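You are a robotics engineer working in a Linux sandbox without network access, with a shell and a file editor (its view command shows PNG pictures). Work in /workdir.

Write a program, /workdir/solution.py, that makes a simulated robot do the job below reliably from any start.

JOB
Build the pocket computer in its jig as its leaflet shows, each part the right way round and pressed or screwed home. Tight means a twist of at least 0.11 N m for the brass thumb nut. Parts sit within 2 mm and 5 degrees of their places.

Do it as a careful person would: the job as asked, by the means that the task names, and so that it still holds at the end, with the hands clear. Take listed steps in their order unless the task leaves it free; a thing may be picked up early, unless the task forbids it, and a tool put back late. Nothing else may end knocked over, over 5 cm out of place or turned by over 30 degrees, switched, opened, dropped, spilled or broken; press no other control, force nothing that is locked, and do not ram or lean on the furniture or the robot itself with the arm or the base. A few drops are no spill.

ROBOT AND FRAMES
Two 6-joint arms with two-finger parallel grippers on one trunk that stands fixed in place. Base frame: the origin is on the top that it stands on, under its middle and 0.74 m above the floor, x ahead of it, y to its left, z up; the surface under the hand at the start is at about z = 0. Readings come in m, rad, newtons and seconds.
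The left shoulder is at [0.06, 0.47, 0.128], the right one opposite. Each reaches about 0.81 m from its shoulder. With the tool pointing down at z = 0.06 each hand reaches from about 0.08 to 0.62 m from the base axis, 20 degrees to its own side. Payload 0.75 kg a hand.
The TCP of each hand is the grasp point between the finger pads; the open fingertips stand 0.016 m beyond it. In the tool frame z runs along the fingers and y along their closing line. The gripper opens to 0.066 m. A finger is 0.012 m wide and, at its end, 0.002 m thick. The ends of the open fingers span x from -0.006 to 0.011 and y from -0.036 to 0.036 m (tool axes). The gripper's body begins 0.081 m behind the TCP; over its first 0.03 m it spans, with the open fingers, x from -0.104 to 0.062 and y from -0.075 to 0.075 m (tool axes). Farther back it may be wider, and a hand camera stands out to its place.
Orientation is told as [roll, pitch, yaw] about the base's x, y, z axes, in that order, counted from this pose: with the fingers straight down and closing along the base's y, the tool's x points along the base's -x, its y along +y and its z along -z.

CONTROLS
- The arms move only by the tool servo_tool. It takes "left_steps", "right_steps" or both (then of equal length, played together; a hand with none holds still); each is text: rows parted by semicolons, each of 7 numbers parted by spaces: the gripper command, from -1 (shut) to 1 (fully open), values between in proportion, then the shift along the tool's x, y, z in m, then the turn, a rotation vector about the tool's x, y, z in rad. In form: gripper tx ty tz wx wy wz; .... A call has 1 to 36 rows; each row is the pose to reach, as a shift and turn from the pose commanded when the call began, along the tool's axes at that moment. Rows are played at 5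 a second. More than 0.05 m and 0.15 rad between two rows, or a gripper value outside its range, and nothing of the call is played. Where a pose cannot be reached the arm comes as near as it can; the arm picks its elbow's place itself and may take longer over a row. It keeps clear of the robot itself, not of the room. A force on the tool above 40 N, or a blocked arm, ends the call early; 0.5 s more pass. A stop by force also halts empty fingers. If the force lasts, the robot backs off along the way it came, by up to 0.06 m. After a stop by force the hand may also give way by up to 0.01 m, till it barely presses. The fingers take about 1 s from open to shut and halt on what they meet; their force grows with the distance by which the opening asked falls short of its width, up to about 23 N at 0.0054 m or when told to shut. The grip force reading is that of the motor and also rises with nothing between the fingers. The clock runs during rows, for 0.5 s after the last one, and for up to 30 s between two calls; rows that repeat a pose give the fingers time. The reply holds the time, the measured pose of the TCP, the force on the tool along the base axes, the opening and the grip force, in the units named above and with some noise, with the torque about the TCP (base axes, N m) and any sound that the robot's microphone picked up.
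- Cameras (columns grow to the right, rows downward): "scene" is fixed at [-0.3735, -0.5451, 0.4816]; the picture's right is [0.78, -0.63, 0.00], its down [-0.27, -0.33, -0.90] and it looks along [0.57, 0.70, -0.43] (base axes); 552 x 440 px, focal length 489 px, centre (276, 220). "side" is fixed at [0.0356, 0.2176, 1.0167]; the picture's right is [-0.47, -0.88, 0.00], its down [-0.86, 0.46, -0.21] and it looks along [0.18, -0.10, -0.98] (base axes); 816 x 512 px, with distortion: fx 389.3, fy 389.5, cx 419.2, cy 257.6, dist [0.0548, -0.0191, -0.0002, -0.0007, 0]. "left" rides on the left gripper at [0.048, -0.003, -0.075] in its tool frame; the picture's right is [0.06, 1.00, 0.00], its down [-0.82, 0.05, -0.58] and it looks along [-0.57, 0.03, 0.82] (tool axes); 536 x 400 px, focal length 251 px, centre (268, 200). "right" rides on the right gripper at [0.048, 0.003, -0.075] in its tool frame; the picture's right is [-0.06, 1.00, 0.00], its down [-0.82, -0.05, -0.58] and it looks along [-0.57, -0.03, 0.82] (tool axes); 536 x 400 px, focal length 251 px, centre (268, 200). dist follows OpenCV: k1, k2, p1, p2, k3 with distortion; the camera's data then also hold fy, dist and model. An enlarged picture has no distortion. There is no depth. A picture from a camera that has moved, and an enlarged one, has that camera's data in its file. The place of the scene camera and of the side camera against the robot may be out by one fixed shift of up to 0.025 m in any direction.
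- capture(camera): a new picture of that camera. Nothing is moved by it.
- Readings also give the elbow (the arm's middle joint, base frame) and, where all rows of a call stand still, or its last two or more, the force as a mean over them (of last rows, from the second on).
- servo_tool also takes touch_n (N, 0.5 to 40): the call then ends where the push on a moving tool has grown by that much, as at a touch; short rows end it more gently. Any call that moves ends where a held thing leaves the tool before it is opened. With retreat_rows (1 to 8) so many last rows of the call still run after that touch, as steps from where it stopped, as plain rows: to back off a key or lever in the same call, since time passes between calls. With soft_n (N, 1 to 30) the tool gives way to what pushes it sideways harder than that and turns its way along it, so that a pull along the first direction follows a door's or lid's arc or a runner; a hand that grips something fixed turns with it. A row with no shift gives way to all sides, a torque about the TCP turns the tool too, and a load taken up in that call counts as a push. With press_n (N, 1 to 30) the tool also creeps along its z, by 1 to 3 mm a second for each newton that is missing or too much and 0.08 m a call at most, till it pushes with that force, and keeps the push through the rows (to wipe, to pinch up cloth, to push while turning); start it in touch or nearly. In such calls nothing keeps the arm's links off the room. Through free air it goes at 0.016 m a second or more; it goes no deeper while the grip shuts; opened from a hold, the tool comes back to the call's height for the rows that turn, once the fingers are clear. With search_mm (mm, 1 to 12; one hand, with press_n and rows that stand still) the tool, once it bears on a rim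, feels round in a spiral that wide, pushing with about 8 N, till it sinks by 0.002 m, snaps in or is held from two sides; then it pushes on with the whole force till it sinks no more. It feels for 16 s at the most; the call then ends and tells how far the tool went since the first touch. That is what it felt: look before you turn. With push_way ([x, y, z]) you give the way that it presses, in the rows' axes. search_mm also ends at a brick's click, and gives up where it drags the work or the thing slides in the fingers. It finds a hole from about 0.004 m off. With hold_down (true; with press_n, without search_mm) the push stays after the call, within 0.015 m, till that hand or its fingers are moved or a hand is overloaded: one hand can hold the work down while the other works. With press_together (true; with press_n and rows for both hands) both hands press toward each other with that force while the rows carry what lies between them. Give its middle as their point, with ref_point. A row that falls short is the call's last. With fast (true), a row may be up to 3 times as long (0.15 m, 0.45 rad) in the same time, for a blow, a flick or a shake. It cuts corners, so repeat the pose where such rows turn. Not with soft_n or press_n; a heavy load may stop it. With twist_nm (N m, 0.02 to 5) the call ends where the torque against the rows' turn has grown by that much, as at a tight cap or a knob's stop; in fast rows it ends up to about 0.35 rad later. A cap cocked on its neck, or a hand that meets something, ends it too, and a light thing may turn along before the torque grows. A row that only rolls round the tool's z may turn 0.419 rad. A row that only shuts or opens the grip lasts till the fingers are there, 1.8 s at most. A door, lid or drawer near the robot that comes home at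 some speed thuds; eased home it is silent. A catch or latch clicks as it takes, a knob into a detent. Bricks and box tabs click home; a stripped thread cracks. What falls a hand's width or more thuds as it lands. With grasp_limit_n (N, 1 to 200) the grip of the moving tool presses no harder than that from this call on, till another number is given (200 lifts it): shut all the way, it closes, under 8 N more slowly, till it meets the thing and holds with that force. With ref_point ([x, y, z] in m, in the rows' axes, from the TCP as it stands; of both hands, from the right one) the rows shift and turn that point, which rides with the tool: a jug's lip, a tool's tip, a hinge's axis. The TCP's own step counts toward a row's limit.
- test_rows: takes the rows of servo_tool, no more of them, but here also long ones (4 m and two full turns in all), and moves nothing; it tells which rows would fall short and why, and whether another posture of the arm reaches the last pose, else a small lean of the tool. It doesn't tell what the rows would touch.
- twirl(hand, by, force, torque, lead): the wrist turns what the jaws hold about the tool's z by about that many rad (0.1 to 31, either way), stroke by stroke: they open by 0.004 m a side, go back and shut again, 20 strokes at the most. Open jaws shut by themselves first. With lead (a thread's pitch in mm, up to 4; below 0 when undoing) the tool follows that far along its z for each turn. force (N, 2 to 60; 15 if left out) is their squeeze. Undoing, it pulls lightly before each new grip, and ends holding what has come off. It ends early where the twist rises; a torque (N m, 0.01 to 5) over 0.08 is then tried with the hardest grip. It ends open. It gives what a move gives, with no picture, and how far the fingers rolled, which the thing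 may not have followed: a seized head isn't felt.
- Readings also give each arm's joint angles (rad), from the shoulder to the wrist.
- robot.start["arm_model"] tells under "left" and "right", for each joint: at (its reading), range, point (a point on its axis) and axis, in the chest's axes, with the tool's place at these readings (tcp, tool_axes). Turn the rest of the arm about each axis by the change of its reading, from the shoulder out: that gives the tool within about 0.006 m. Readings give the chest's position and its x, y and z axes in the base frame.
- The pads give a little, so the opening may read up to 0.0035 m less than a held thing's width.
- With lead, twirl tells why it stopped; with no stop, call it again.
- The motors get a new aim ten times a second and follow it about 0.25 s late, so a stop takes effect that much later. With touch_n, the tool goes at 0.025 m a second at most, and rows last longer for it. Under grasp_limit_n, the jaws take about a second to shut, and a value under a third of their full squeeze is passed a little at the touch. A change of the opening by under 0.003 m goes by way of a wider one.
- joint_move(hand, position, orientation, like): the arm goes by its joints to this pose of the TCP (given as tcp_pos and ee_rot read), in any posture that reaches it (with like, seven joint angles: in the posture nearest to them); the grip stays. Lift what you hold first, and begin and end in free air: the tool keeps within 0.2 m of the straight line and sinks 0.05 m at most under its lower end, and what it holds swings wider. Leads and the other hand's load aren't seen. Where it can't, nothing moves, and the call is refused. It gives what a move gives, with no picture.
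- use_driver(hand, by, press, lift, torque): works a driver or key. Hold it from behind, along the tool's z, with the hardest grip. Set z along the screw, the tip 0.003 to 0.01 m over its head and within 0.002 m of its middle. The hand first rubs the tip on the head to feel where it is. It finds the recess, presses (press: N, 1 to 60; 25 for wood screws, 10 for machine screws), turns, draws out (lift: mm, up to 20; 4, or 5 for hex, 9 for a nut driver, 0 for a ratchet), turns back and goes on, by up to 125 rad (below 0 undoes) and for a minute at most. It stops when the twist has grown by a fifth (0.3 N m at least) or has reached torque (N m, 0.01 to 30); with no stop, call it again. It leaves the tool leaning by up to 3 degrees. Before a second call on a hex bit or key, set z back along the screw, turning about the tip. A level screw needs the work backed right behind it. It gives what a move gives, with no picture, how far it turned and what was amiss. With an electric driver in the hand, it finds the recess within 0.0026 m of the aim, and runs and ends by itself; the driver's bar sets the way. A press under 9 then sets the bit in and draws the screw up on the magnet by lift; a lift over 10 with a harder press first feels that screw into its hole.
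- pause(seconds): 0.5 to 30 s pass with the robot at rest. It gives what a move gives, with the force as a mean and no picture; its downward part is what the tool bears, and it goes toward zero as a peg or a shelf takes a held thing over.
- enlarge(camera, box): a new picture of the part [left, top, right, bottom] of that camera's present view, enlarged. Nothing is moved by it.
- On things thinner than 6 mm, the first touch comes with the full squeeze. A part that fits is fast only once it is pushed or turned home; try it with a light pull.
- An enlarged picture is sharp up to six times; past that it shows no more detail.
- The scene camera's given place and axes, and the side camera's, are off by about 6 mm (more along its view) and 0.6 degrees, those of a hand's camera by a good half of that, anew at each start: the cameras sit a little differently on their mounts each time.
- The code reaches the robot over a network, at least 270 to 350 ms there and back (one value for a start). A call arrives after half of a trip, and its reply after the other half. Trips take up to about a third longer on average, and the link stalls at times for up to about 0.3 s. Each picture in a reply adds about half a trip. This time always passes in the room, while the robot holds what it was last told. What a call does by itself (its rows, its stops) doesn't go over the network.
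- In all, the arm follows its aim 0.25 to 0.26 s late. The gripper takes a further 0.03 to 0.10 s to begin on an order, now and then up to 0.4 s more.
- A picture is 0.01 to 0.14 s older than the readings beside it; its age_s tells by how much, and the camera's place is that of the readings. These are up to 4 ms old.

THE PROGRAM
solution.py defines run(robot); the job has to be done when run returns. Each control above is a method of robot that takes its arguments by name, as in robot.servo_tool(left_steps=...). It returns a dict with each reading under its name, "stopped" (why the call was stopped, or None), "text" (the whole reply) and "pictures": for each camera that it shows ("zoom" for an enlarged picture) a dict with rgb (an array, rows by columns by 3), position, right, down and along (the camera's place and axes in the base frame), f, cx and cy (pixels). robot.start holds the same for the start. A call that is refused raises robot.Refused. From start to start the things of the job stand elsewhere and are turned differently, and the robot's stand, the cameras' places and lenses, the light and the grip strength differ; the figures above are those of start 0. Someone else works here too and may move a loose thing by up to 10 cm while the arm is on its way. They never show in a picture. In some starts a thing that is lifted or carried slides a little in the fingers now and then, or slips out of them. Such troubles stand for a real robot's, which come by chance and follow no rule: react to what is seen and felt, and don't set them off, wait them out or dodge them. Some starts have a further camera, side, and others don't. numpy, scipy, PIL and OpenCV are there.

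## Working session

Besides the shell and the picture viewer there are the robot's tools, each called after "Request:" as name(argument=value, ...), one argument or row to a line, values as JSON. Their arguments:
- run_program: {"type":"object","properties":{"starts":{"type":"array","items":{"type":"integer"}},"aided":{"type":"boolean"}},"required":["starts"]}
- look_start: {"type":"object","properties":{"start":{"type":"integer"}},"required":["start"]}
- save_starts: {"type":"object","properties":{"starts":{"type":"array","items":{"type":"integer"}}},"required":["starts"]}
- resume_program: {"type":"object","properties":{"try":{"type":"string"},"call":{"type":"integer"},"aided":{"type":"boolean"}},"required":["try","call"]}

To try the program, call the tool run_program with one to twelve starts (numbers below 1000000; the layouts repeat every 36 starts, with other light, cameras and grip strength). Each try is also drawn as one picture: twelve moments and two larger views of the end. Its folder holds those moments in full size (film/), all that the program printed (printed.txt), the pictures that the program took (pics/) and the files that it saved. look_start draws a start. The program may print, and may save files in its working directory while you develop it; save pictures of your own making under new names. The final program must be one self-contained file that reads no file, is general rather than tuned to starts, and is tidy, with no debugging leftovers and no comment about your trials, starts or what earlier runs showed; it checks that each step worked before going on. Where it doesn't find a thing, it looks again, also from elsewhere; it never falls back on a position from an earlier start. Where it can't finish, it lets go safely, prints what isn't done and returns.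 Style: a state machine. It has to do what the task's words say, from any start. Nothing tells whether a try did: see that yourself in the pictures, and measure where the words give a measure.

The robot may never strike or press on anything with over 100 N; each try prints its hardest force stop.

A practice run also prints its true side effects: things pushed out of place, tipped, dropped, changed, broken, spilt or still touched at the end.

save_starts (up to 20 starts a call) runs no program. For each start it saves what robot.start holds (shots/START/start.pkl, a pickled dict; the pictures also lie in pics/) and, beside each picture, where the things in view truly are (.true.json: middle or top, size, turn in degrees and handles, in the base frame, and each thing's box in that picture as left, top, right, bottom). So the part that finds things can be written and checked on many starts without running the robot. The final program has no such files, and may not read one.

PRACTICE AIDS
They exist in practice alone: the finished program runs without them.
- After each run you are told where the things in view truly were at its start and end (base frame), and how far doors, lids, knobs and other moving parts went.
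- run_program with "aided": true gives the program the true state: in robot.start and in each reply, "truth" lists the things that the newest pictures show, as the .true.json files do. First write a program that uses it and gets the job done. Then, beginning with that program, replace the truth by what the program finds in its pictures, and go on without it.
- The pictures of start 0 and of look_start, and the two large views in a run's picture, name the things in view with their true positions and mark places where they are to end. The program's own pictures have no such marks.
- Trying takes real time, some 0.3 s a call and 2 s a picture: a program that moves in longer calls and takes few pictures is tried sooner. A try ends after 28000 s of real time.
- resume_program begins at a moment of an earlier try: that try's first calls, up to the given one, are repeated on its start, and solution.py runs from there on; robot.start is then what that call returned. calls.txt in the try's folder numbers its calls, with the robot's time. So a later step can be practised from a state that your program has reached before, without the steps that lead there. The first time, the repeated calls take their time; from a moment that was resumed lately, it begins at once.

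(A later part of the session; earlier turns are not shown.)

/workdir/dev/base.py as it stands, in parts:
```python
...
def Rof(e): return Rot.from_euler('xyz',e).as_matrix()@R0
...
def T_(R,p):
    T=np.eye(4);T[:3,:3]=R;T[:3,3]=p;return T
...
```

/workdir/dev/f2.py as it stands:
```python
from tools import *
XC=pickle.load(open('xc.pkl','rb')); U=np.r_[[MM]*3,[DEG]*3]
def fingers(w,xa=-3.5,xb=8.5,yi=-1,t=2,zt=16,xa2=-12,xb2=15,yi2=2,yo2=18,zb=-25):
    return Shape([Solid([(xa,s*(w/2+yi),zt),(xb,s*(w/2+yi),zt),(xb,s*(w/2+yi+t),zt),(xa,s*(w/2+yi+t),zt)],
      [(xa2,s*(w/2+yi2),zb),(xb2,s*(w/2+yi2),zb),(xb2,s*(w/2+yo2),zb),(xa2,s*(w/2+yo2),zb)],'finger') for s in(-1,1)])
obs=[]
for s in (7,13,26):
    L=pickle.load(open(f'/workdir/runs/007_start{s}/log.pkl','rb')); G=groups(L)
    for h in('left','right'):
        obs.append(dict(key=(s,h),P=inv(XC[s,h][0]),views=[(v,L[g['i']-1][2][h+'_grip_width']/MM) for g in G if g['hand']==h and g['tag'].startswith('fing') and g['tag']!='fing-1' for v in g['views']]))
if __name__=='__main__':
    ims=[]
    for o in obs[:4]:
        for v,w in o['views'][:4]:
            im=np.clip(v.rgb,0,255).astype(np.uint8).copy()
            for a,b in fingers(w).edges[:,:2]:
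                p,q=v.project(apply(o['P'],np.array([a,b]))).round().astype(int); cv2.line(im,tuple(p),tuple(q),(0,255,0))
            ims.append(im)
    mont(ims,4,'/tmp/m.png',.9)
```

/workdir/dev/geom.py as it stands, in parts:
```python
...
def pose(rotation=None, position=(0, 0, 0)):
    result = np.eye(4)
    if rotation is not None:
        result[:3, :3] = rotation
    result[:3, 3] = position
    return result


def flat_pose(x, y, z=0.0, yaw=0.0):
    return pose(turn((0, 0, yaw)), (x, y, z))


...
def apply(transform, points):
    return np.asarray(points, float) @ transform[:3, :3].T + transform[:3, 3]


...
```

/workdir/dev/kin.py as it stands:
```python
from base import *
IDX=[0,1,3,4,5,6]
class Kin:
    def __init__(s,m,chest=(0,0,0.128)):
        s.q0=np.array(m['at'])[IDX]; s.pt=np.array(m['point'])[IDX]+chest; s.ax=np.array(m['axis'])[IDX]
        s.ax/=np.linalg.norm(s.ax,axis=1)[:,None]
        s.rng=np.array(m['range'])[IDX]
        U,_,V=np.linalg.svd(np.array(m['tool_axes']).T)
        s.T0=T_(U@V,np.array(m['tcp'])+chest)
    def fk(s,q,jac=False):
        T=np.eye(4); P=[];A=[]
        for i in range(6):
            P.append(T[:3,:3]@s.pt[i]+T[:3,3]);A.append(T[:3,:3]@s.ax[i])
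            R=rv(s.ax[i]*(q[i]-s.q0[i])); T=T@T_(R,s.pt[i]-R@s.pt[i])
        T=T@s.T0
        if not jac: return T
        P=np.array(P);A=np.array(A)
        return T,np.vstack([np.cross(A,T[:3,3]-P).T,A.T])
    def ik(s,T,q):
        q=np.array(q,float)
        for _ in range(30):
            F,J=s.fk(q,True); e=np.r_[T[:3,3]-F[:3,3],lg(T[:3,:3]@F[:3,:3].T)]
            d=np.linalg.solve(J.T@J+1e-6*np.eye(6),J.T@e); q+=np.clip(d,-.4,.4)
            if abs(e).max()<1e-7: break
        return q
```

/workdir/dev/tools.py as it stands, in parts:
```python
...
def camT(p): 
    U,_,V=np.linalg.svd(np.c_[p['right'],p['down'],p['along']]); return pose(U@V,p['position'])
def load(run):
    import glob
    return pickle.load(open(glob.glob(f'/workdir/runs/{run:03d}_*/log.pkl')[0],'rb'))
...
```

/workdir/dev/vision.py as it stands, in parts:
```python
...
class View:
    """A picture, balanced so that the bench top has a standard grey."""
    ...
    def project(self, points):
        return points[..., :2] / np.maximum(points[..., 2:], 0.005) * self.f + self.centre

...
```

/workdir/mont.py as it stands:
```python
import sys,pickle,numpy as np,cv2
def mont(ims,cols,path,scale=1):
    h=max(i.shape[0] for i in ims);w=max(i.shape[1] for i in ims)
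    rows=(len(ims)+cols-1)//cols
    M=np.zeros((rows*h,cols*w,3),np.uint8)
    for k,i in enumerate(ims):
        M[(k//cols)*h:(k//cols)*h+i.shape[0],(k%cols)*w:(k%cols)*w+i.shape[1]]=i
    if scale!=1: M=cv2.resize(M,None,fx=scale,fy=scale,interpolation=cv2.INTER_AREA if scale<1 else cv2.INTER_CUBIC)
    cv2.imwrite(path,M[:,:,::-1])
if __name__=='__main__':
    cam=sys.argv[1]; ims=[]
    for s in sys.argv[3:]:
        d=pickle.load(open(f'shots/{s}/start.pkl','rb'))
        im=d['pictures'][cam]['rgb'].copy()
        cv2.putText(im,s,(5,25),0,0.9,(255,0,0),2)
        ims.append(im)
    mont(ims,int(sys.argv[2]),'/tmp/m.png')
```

View /tmp/m.png

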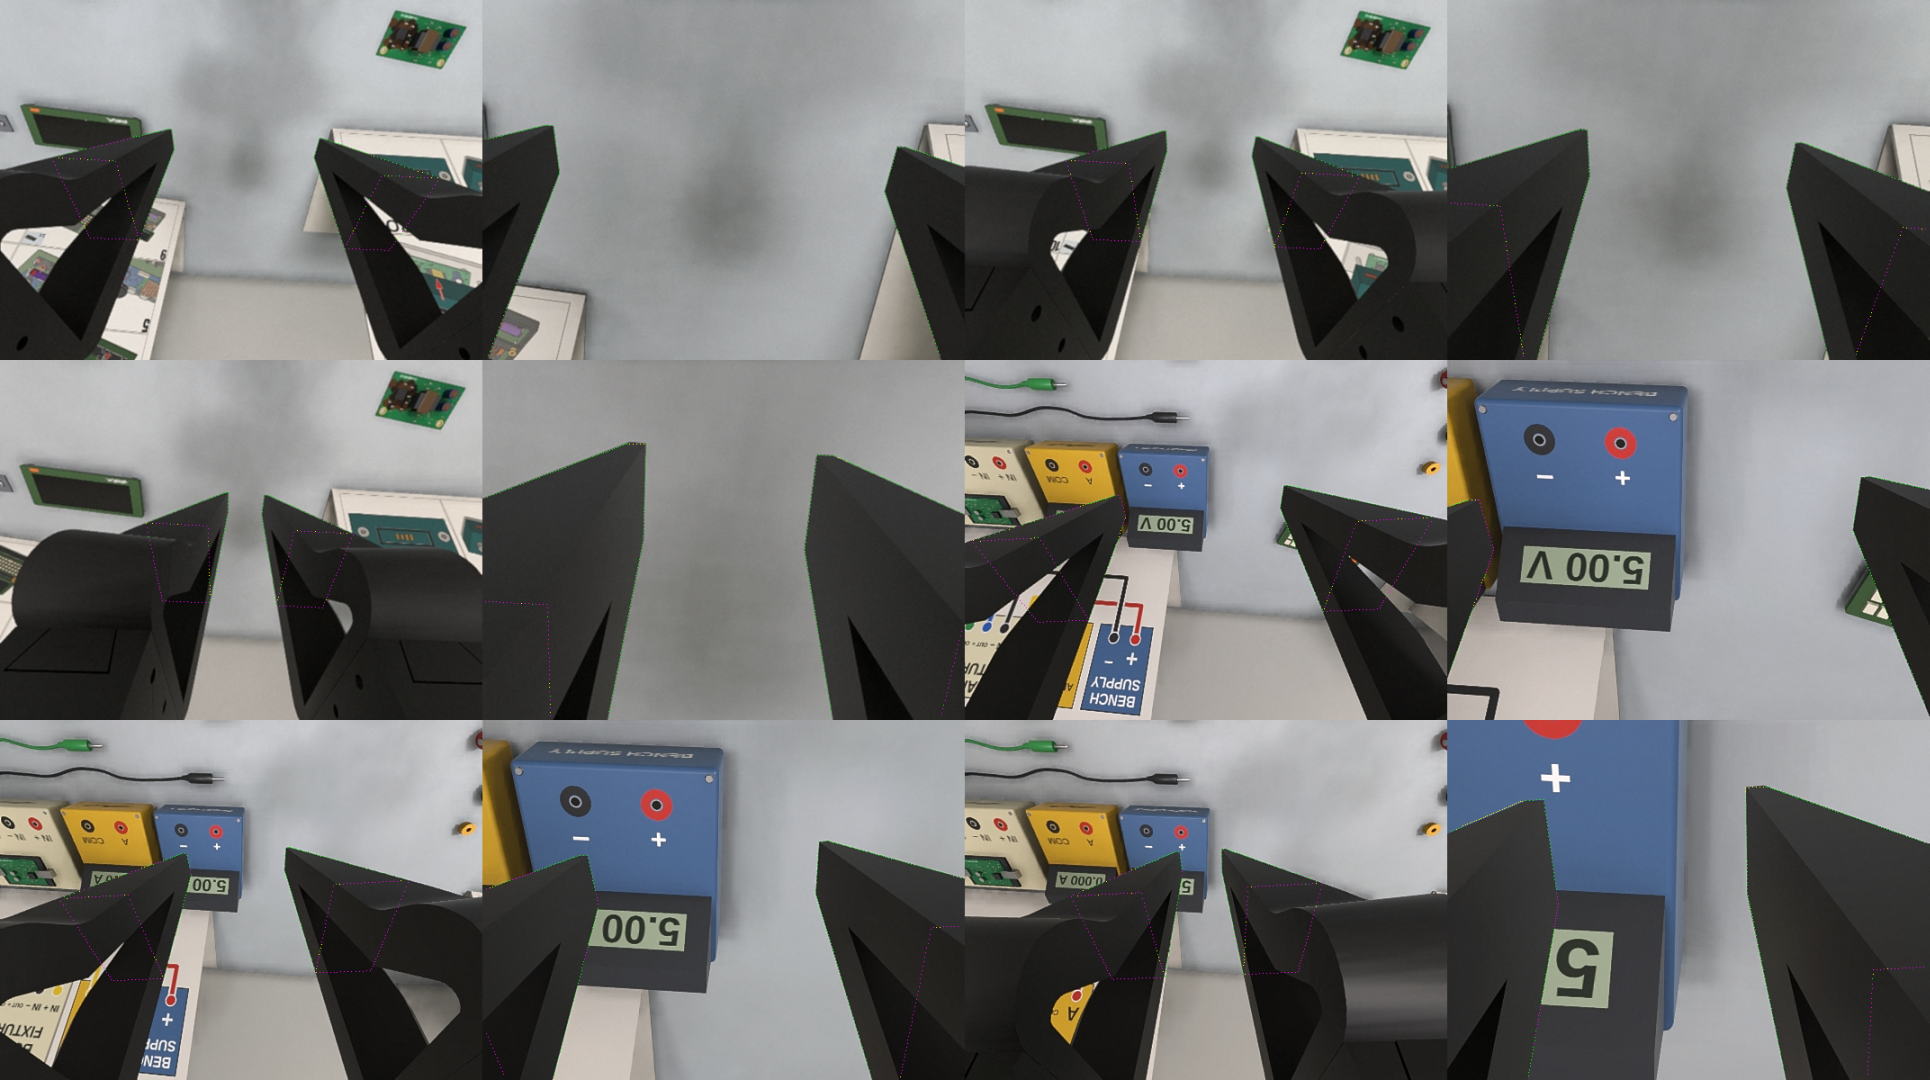

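```bash
cd /workdir
cd dev && cat > k1.py <<'E'
from tools import *
import kin
from plot import *
rows=[]
for s in (7,13,26):
    L=pickle.load(open(f'/workdir/runs/007_start{s}/log.pkl','rb'))
    for h in('left','right'):
        K=kin.Kin(L[0][2]['arm_model'][h]); prev=None; R=[]
        for n,k,r in L:
            if n=='servo_tool' and h+'_steps' in k and 'qc' in k:
                T=kin.T_(kin.Rof(r[h+'_ee_rot']),r[h+'_tcp_pos']); q=K.ik(T,np.array(r[h+'_joint angles'])[kin.IDX])
                _,J=K.fk(q,True); f=r.get(h+'_mean force',r[h+'_force']); tau=-J.T@np.r_[f,r[h+'_moment']]
                if prev is not None and abs(q-prev).max()>.05: R.append(np.r_[(k['qc']-q)*1e3,tau,np.sign(q-prev)*(abs(q-prev)>.04),q])
                prev=q
        R=np.array(R); rows.append(R)
        print(s,h)
        for j in range(6):
            m=R[:,12+j]!=0; e,t,d=R[m,j],R[m,6+j],R[m,12+j]; A=np.c_[np.ones(m.sum()),d]
            a=np.linalg.lstsq(A,e,rcond=None)[0]; b=np.linalg.lstsq(A,t,rcond=None)[0]
            print('  j',j,'sag,band',a,'sd',np.std(e-A@a).round(2),' tau',b,'sd',np.std(t-A@b).round(3),'K',(b[1]/a[1]*1e3).round(0))
pickle.dump(rows,open('/tmp/rows.pkl','wb'))
print(r['text']); print(L[0][2]['arm_model']['left'])
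E
python3 k1.py; cat plot.py
```

```text
7 left
  j 0 sag,band [-0.12  2.54] sd 3.44  tau [-0.01 -0.06] sd 0.355 K -23.0
  j 1 sag,band [-19.5   10.09] sd 6.4  tau [-0.4  -0.47] sd 0.288 K -46.0
  j 2 sag,band [-8.52  7.58] sd 8.12  tau [-0.1   2.62] sd 0.447 K 346.0
  j 3 sag,band [1.1  2.02] sd 3.08  tau [ 0.01 -0.02] sd 0.16 K -9.0
  j 4 sag,band [-0.    0.69] sd 4.92  tau [-0.15 -1.51] sd 1.242 K -2203.0
  j 5 sag,band [1.98 4.48] sd 4.22  tau [0.   0.08] sd 0.024 K 18.0
7 right
  j 0 sag,band [-0.36  3.73] sd 2.7  tau [0.01 0.09] sd 0.367 K 24.0
  j 1 sag,band [-18.59  10.23] sd 5.26  tau [-0.54 -0.5 ] sd 0.317 K -49.0
  j 2 sag,band [-10.36   8.85] sd 6.05  tau [-0.25  2.68] sd 0.384 K 302.0
  j 3 sag,band [-0.43  3.53] sd 2.77  tau [-0.05 -0.  ] sd 0.112 K -0.0
  j 4 sag,band [-0.02  3.09] sd 4.54  tau [ 0.41 -1.46] sd 1.5 K -475.0
  j 5 sag,band [0.06 6.16] sd 4.09  tau [0.  0.1] sd 0.029 K 16.0
13 left
  j 0 sag,band [-0.08  4.6 ] sd 3.41  tau [ 0.02 -0.  ] sd 0.385 K -0.0
  j 1 sag,band [-18.34   9.99] sd 6.87  tau [-0.42 -0.37] sd 0.383 K -37.0
  j 2 sag,band [-12.02   7.18] sd 11.07  tau [-0.12  2.5 ] sd 0.407 K 348.0
  j 3 sag,band [0.6  3.01] sd 2.47  tau [ 0.02 -0.01] sd 0.153 K -3.0
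  j 4 sag,band [0.78 2.57] sd 6.35  tau [-0.23 -1.33] sd 1.192 K -517.0
  j 5 sag,band [1.9  6.03] sd 3.96  tau [0.01 0.09] sd 0.031 K 15.0
13 right
  j 0 sag,band [-0.68  3.63] sd 2.71  tau [0.05 0.06] sd 0.428 K 16.0
  j 1 sag,band [-17.86   9.9 ] sd 5.76  tau [-0.57 -0.43] sd 0.504 K -43.0
  j 2 sag,band [-9.5   6.64] sd 6.9  tau [-0.17  2.81] sd 0.465 K 424.0
  j 3 sag,band [1.23 4.08] sd 2.72  tau [-0.03  0.02] sd 0.1 K 4.0
  j 4 sag,band [-0.1   1.78] sd 5.19  tau [ 0.44 -1.61] sd 1.524 K -906.0
  j 5 sag,band [0.26 5.87] sd 3.62  tau [-0.    0.11] sd 0.031 K 19.0
26 left
  j 0 sag,band [0.23 3.3 ] sd 2.49  tau [ 0.02 -0.09] sd 0.402 K -28.0
  j 1 sag,band [-18.48  10.82] sd 5.52  tau [-0.42 -0.63] sd 0.294 K -59.0
  j 2 sag,band [-10.29   9.64] sd 6.26  tau [-0.15  2.94] sd 0.456 K 305.0
  j 3 sag,band [0.94 2.99] sd 2.23  tau [ 0.01 -0.02] sd 0.174 K -6.0
  j 4 sag,band [0.6  2.09] sd 5.11  tau [-0.22 -1.64] sd 1.338 K -786.0
  j 5 sag,band [0.59 6.13] sd 1.9  tau [-0.   0.1] sd 0.027 K 16.0
26 right
  j 0 sag,band [-0.44  2.12] sd 1.98  tau [0.07 0.09] sd 0.42 K 41.0
  j 1 sag,band [-18.25   9.95] sd 6.04  tau [-0.6  -0.66] sd 0.44 K -67.0
  j 2 sag,band [-11.23   8.86] sd 6.88  tau [-0.3   2.98] sd 0.477 K 336.0
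  j 3 sag,band [-0.64  3.39] sd 2.11  tau [-0.04  0.  ] sd 0.097 K 1.0
  j 4 sag,band [0.41 1.96] sd 4.48  tau [ 0.38 -1.62] sd 1.581 K -828.0
  j 5 sag,band [0.12 5.82] sd 1.87  tau [0.01 0.1 ] sd 0.025 K 17.0
4.82 times; it has an f, cx and cy of its own
{'at': [0.96377, 0.58818, 0.0, 0.76917, 0.00192, 1.80903, 0.95452], 'range': [[-3.05433, 3.05433], [-1.81514, 1.22173], [0.0, 0.0], [0.03491, 3.10669], [-3.05433, 3.05433], [-1.8326, 2.19911], [-3.05433, 3.05433]], 'point': [[0.06, 0.47, -0.048], [0.06, 0.47, 0.0], [0.06, 0.47, 0.0], [0.1832, 0.2926, 0.2166], [0.2947, 0.1321, 0.259], [0.3505, 0.0518, 0.2802], [0.3488, 0.0538, 0.1755]], 'axis': [[0.0, 0.0, -1.0], [0.8213, 0.5705, 0.0], [0.0, 0.0, 0.0], [0.8213, 0.5705, 0.0], [-0.5575, 0.8027, -0.212], [0.8215, 0.5701, -0.0018], [0.0156, -0.0193, 0.9997]], 'slides': [False, False, False, False, False, False, False], 'tcp': [0.3474, 0.0557, 0.0805], 'tool_axes': [[-0.9999, 0.0087, 0.0149], [0.009, 0.9998, 0.0191], [-0.0148, 0.0193, -0.9997]]}
import numpy as np, cv2
COL=[(200,0,0),(0,0,220),(0,150,0),(0,140,220),(160,0,160),(0,0,0)]
def panel(series,title='',w=500,h=220,line=True):
    im=np.full((h,w,3),255,np.uint8)
    xs=np.concatenate([np.asarray(s[0],float) for s in series]);ys=np.concatenate([np.asarray(s[1],float) for s in series])
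    x0,x1,y0,y1=xs.min(),xs.max()+1e-9,ys.min(),ys.max()+1e-9
    X=lambda x:(50+(np.asarray(x)-x0)/(x1-x0)*(w-60)); Y=lambda y:(h-20-(np.asarray(y)-y0)/(y1-y0)*(h-40))
    for y in np.linspace(y0,y1,5):
        cv2.line(im,(50,int(Y(y))),(w-10,int(Y(y))),(225,225,225)); cv2.putText(im,f'{y:.3g}',(0,int(Y(y))+4),0,0.38,(0,0,0))
    for x in np.linspace(x0,x1,5): cv2.putText(im,f'{x:.3g}',(int(X(x))-15,h-4),0,0.38,(0,0,0))
    for k,s in enumerate(series):
        P=np.c_[X(s[0]),Y(s[1])].astype(np.int32)
        if line: cv2.polylines(im,[P],False,COL[k%6],1,cv2.LINE_AA)
        for p in P: cv2.circle(im,tuple(int(v) for v in p),2,COL[k%6],-1)
    cv2.putText(im,title,(55,13),0,0.45,(0,0,0))
    return im
def grid(ps,cols,path='/tmp/m.png'):
    while len(ps)%cols: ps.append(np.full_like(ps[0],255))
    cv2.imwrite(path,np.vstack([np.hstack(ps[i:i+cols]) for i in range(0,len(ps),cols)]))
```

```bash
cd /workdir/dev && python3 - <<'E'
from tools import *
import json,glob
# wireframes: leaflet box and gripper box, pole
ims=[]
for s in (0,1,2,3,4,5):
    d=pickle.load(open(f'/workdir/shots/{s}/start.pkl','rb'))
    p=d['pictures']['scene']; T=camT(p); v=View(p,np.array([180.,180,180])); im=cv2.resize(p['rgb'],None,fx=2,fy=2,interpolation=cv2.INTER_CUBIC)
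    im=(255*(im/255.)**.7).astype(np.uint8)
    def line(a,b,c=(0,255,0)):
        q=((v.project(apply(inv(T),np.array([a,b])))+.5)*2).round().astype(int); cv2.line(im,tuple(q[0]),tuple(q[1]),c)
    def bx(M,lo,hi,c):
        for ax in range(3):
            for u in range(2):
                for w in range(2):
                    a=np.array(lo,float); i,j=[k for k in range(3) if k!=ax]; a[i]=(lo,hi)[u][i]; a[j]=(lo,hi)[w][j]; b=a.copy(); b[ax]=hi[ax]; line(apply(M,a),apply(M,b),c)
    for t in json.load(open(glob.glob(f'/workdir/shots/{s}/pics/*scene.true.json')[0]))['things']:
        if 'leaflet' in t['name']: bx(flat_pose(*t['centre'],t['yaw']*DEG),-np.array(t['size'])/2,np.array(t['size'])/2,(0,255,0))
    import kin
    for h in('left','right'):
        bx(pose(kin.Rof(d[h+'_ee_rot']),d[h+'_tcp_pos']),(-.104,-.075,-.111),(.062,.075,-.081),(255,0,255))
    line((0,0,0),(0,0,.4),(255,255,0))
    ims.append(cv2.resize(im,(1104,880)))
mont(ims,3,'/tmp/m.png',.6)
E
```

```text
(no output)
```

View /tmp/m.png

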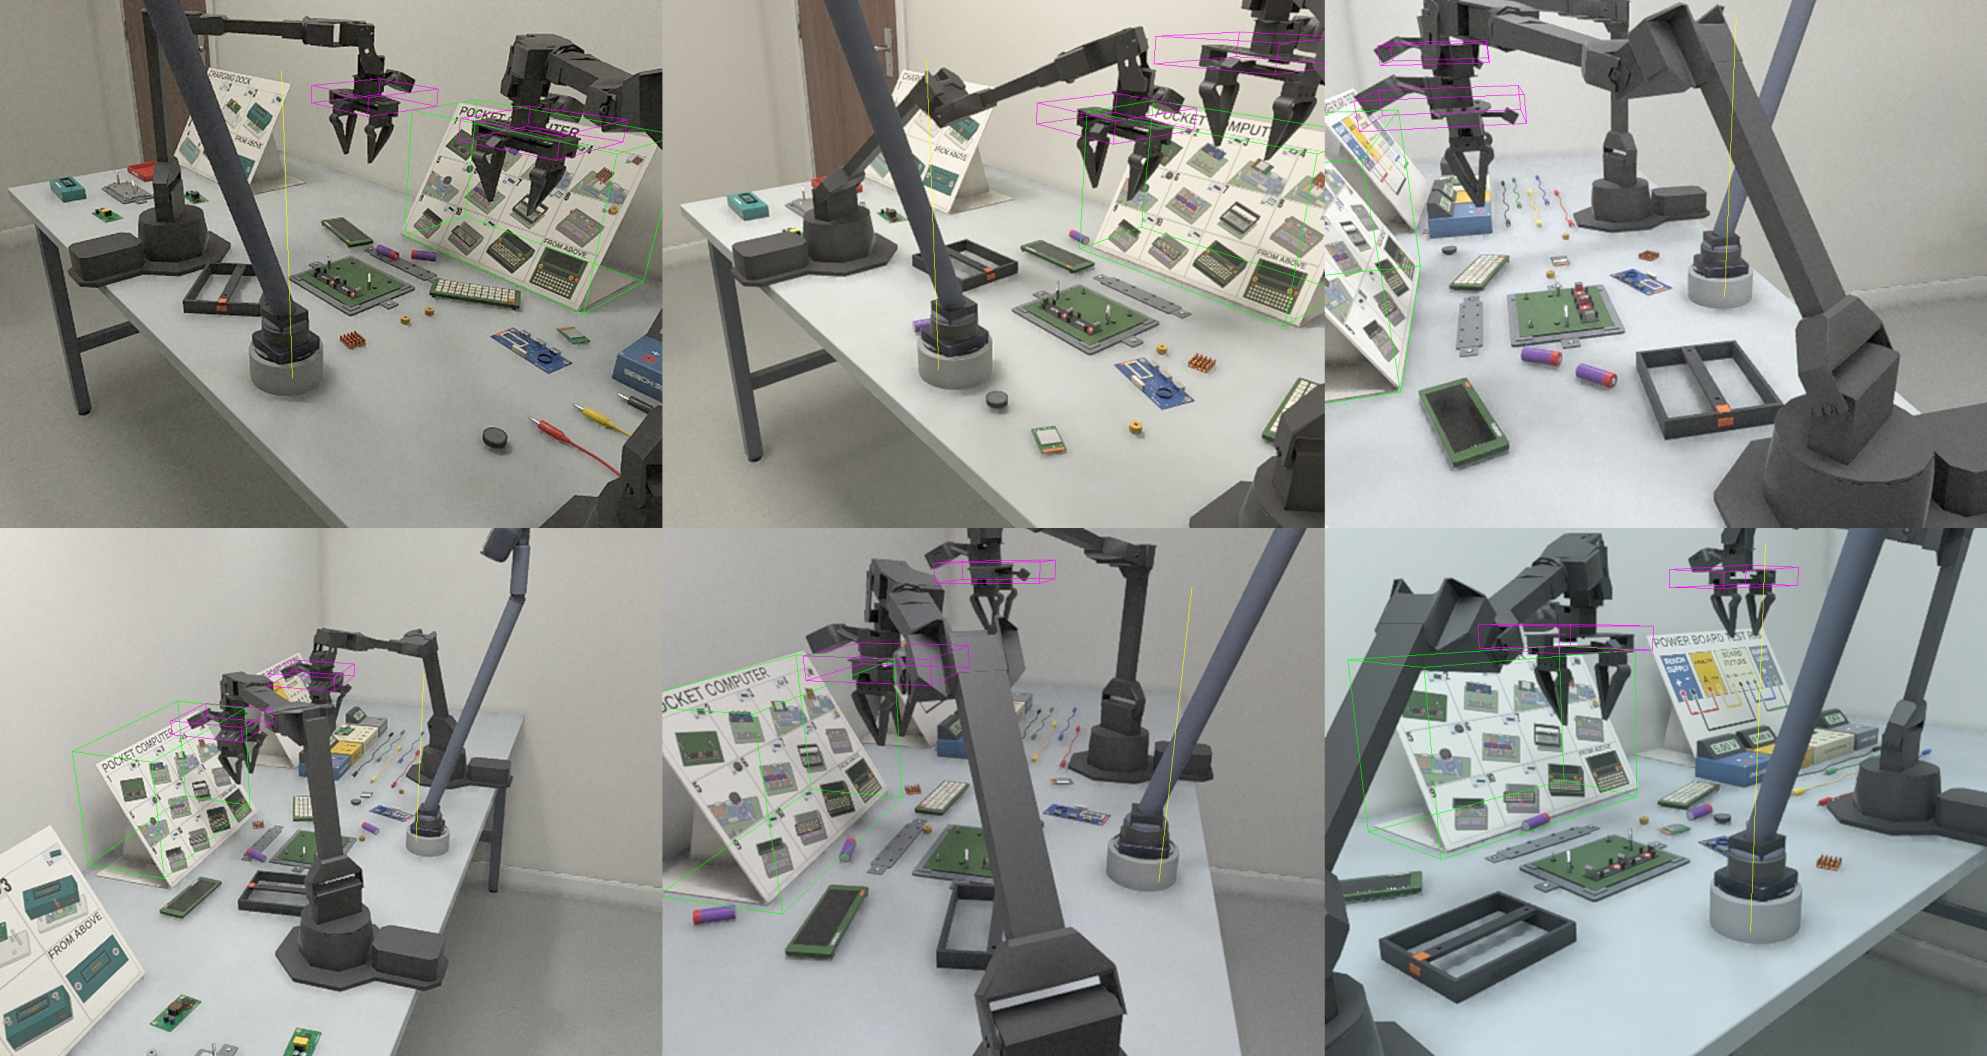

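```bash
cd /workdir/dev && cat > ov.py <<'E'
from tools import *
import json,glob,kin
ims=[];hs=[]
for s in range(36):
    d=pickle.load(open(f'/workdir/shots/{s}/start.pkl','rb'))
    p=d['pictures']['scene']; T=camT(p); v=View(p,np.array([180.,180,180])); Z=4; im=cv2.resize(p['rgb'],None,fx=Z,fy=Z,interpolation=cv2.INTER_CUBIC)
    im=(255*(im/255.)**.55).astype(np.uint8)
    def px(a): return ((v.project(apply(inv(T),np.array(a)))+.5)*Z).round().astype(int)
    def line(a,b,c=(0,255,0),t=1):
        q=px([a,b]); cv2.line(im,tuple(q[0]),tuple(q[1]),c,t)
    def bx(M,lo,hi,c):
        for ax in range(3):
            for u in range(2):
                for w in range(2):
                    a=np.array(lo,float); i,j=[k for k in range(3) if k!=ax]; a[i]=(lo,hi)[u][i]; a[j]=(lo,hi)[w][j]; b=a.copy(); b[ax]=hi[ax]; line(apply(M,a),apply(M,b),c)
    for h in('left','right'):
        M=pose(kin.Rof(d[h+'_ee_rot']),d[h+'_tcp_pos'])
        bx(M,(-.104,-.025,-.135),(-.03,.025,-.081),(255,0,255)); bx(M,(-.025,-.075,-.111),(.025,.075,-.081),(0,255,0)); bx(M,(.025,-.025,-.111),(.062,.025,-.081),(0,255,255))
        c=px(apply(M,(0,0,-.09))); r=int(.15*v.f*Z/apply(inv(T),M[:3,3])[2])
        if r<c[0]<im.shape[1]-r and r<c[1]<im.shape[0]-r: hs.append((r,cv2.resize(im[c[1]-r:c[1]+r,c[0]-r:c[0]+r],(400,400),interpolation=cv2.INTER_AREA)))
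    line((0,0,0),(0,0,.08),(255,255,0),6); line((0,0,.08),(-.17,0,.55),(255,255,0),6)
    ims.append(cv2.resize(im,(330,263),interpolation=cv2.INTER_AREA))
mont(ims,6,'/tmp/m.png',1)
mont([h for r,h in sorted(hs,key=lambda x:-x[0])[:15]],5,'/tmp/m2.png',1)
E
python3 ov.py
```

```text
(no output)
```

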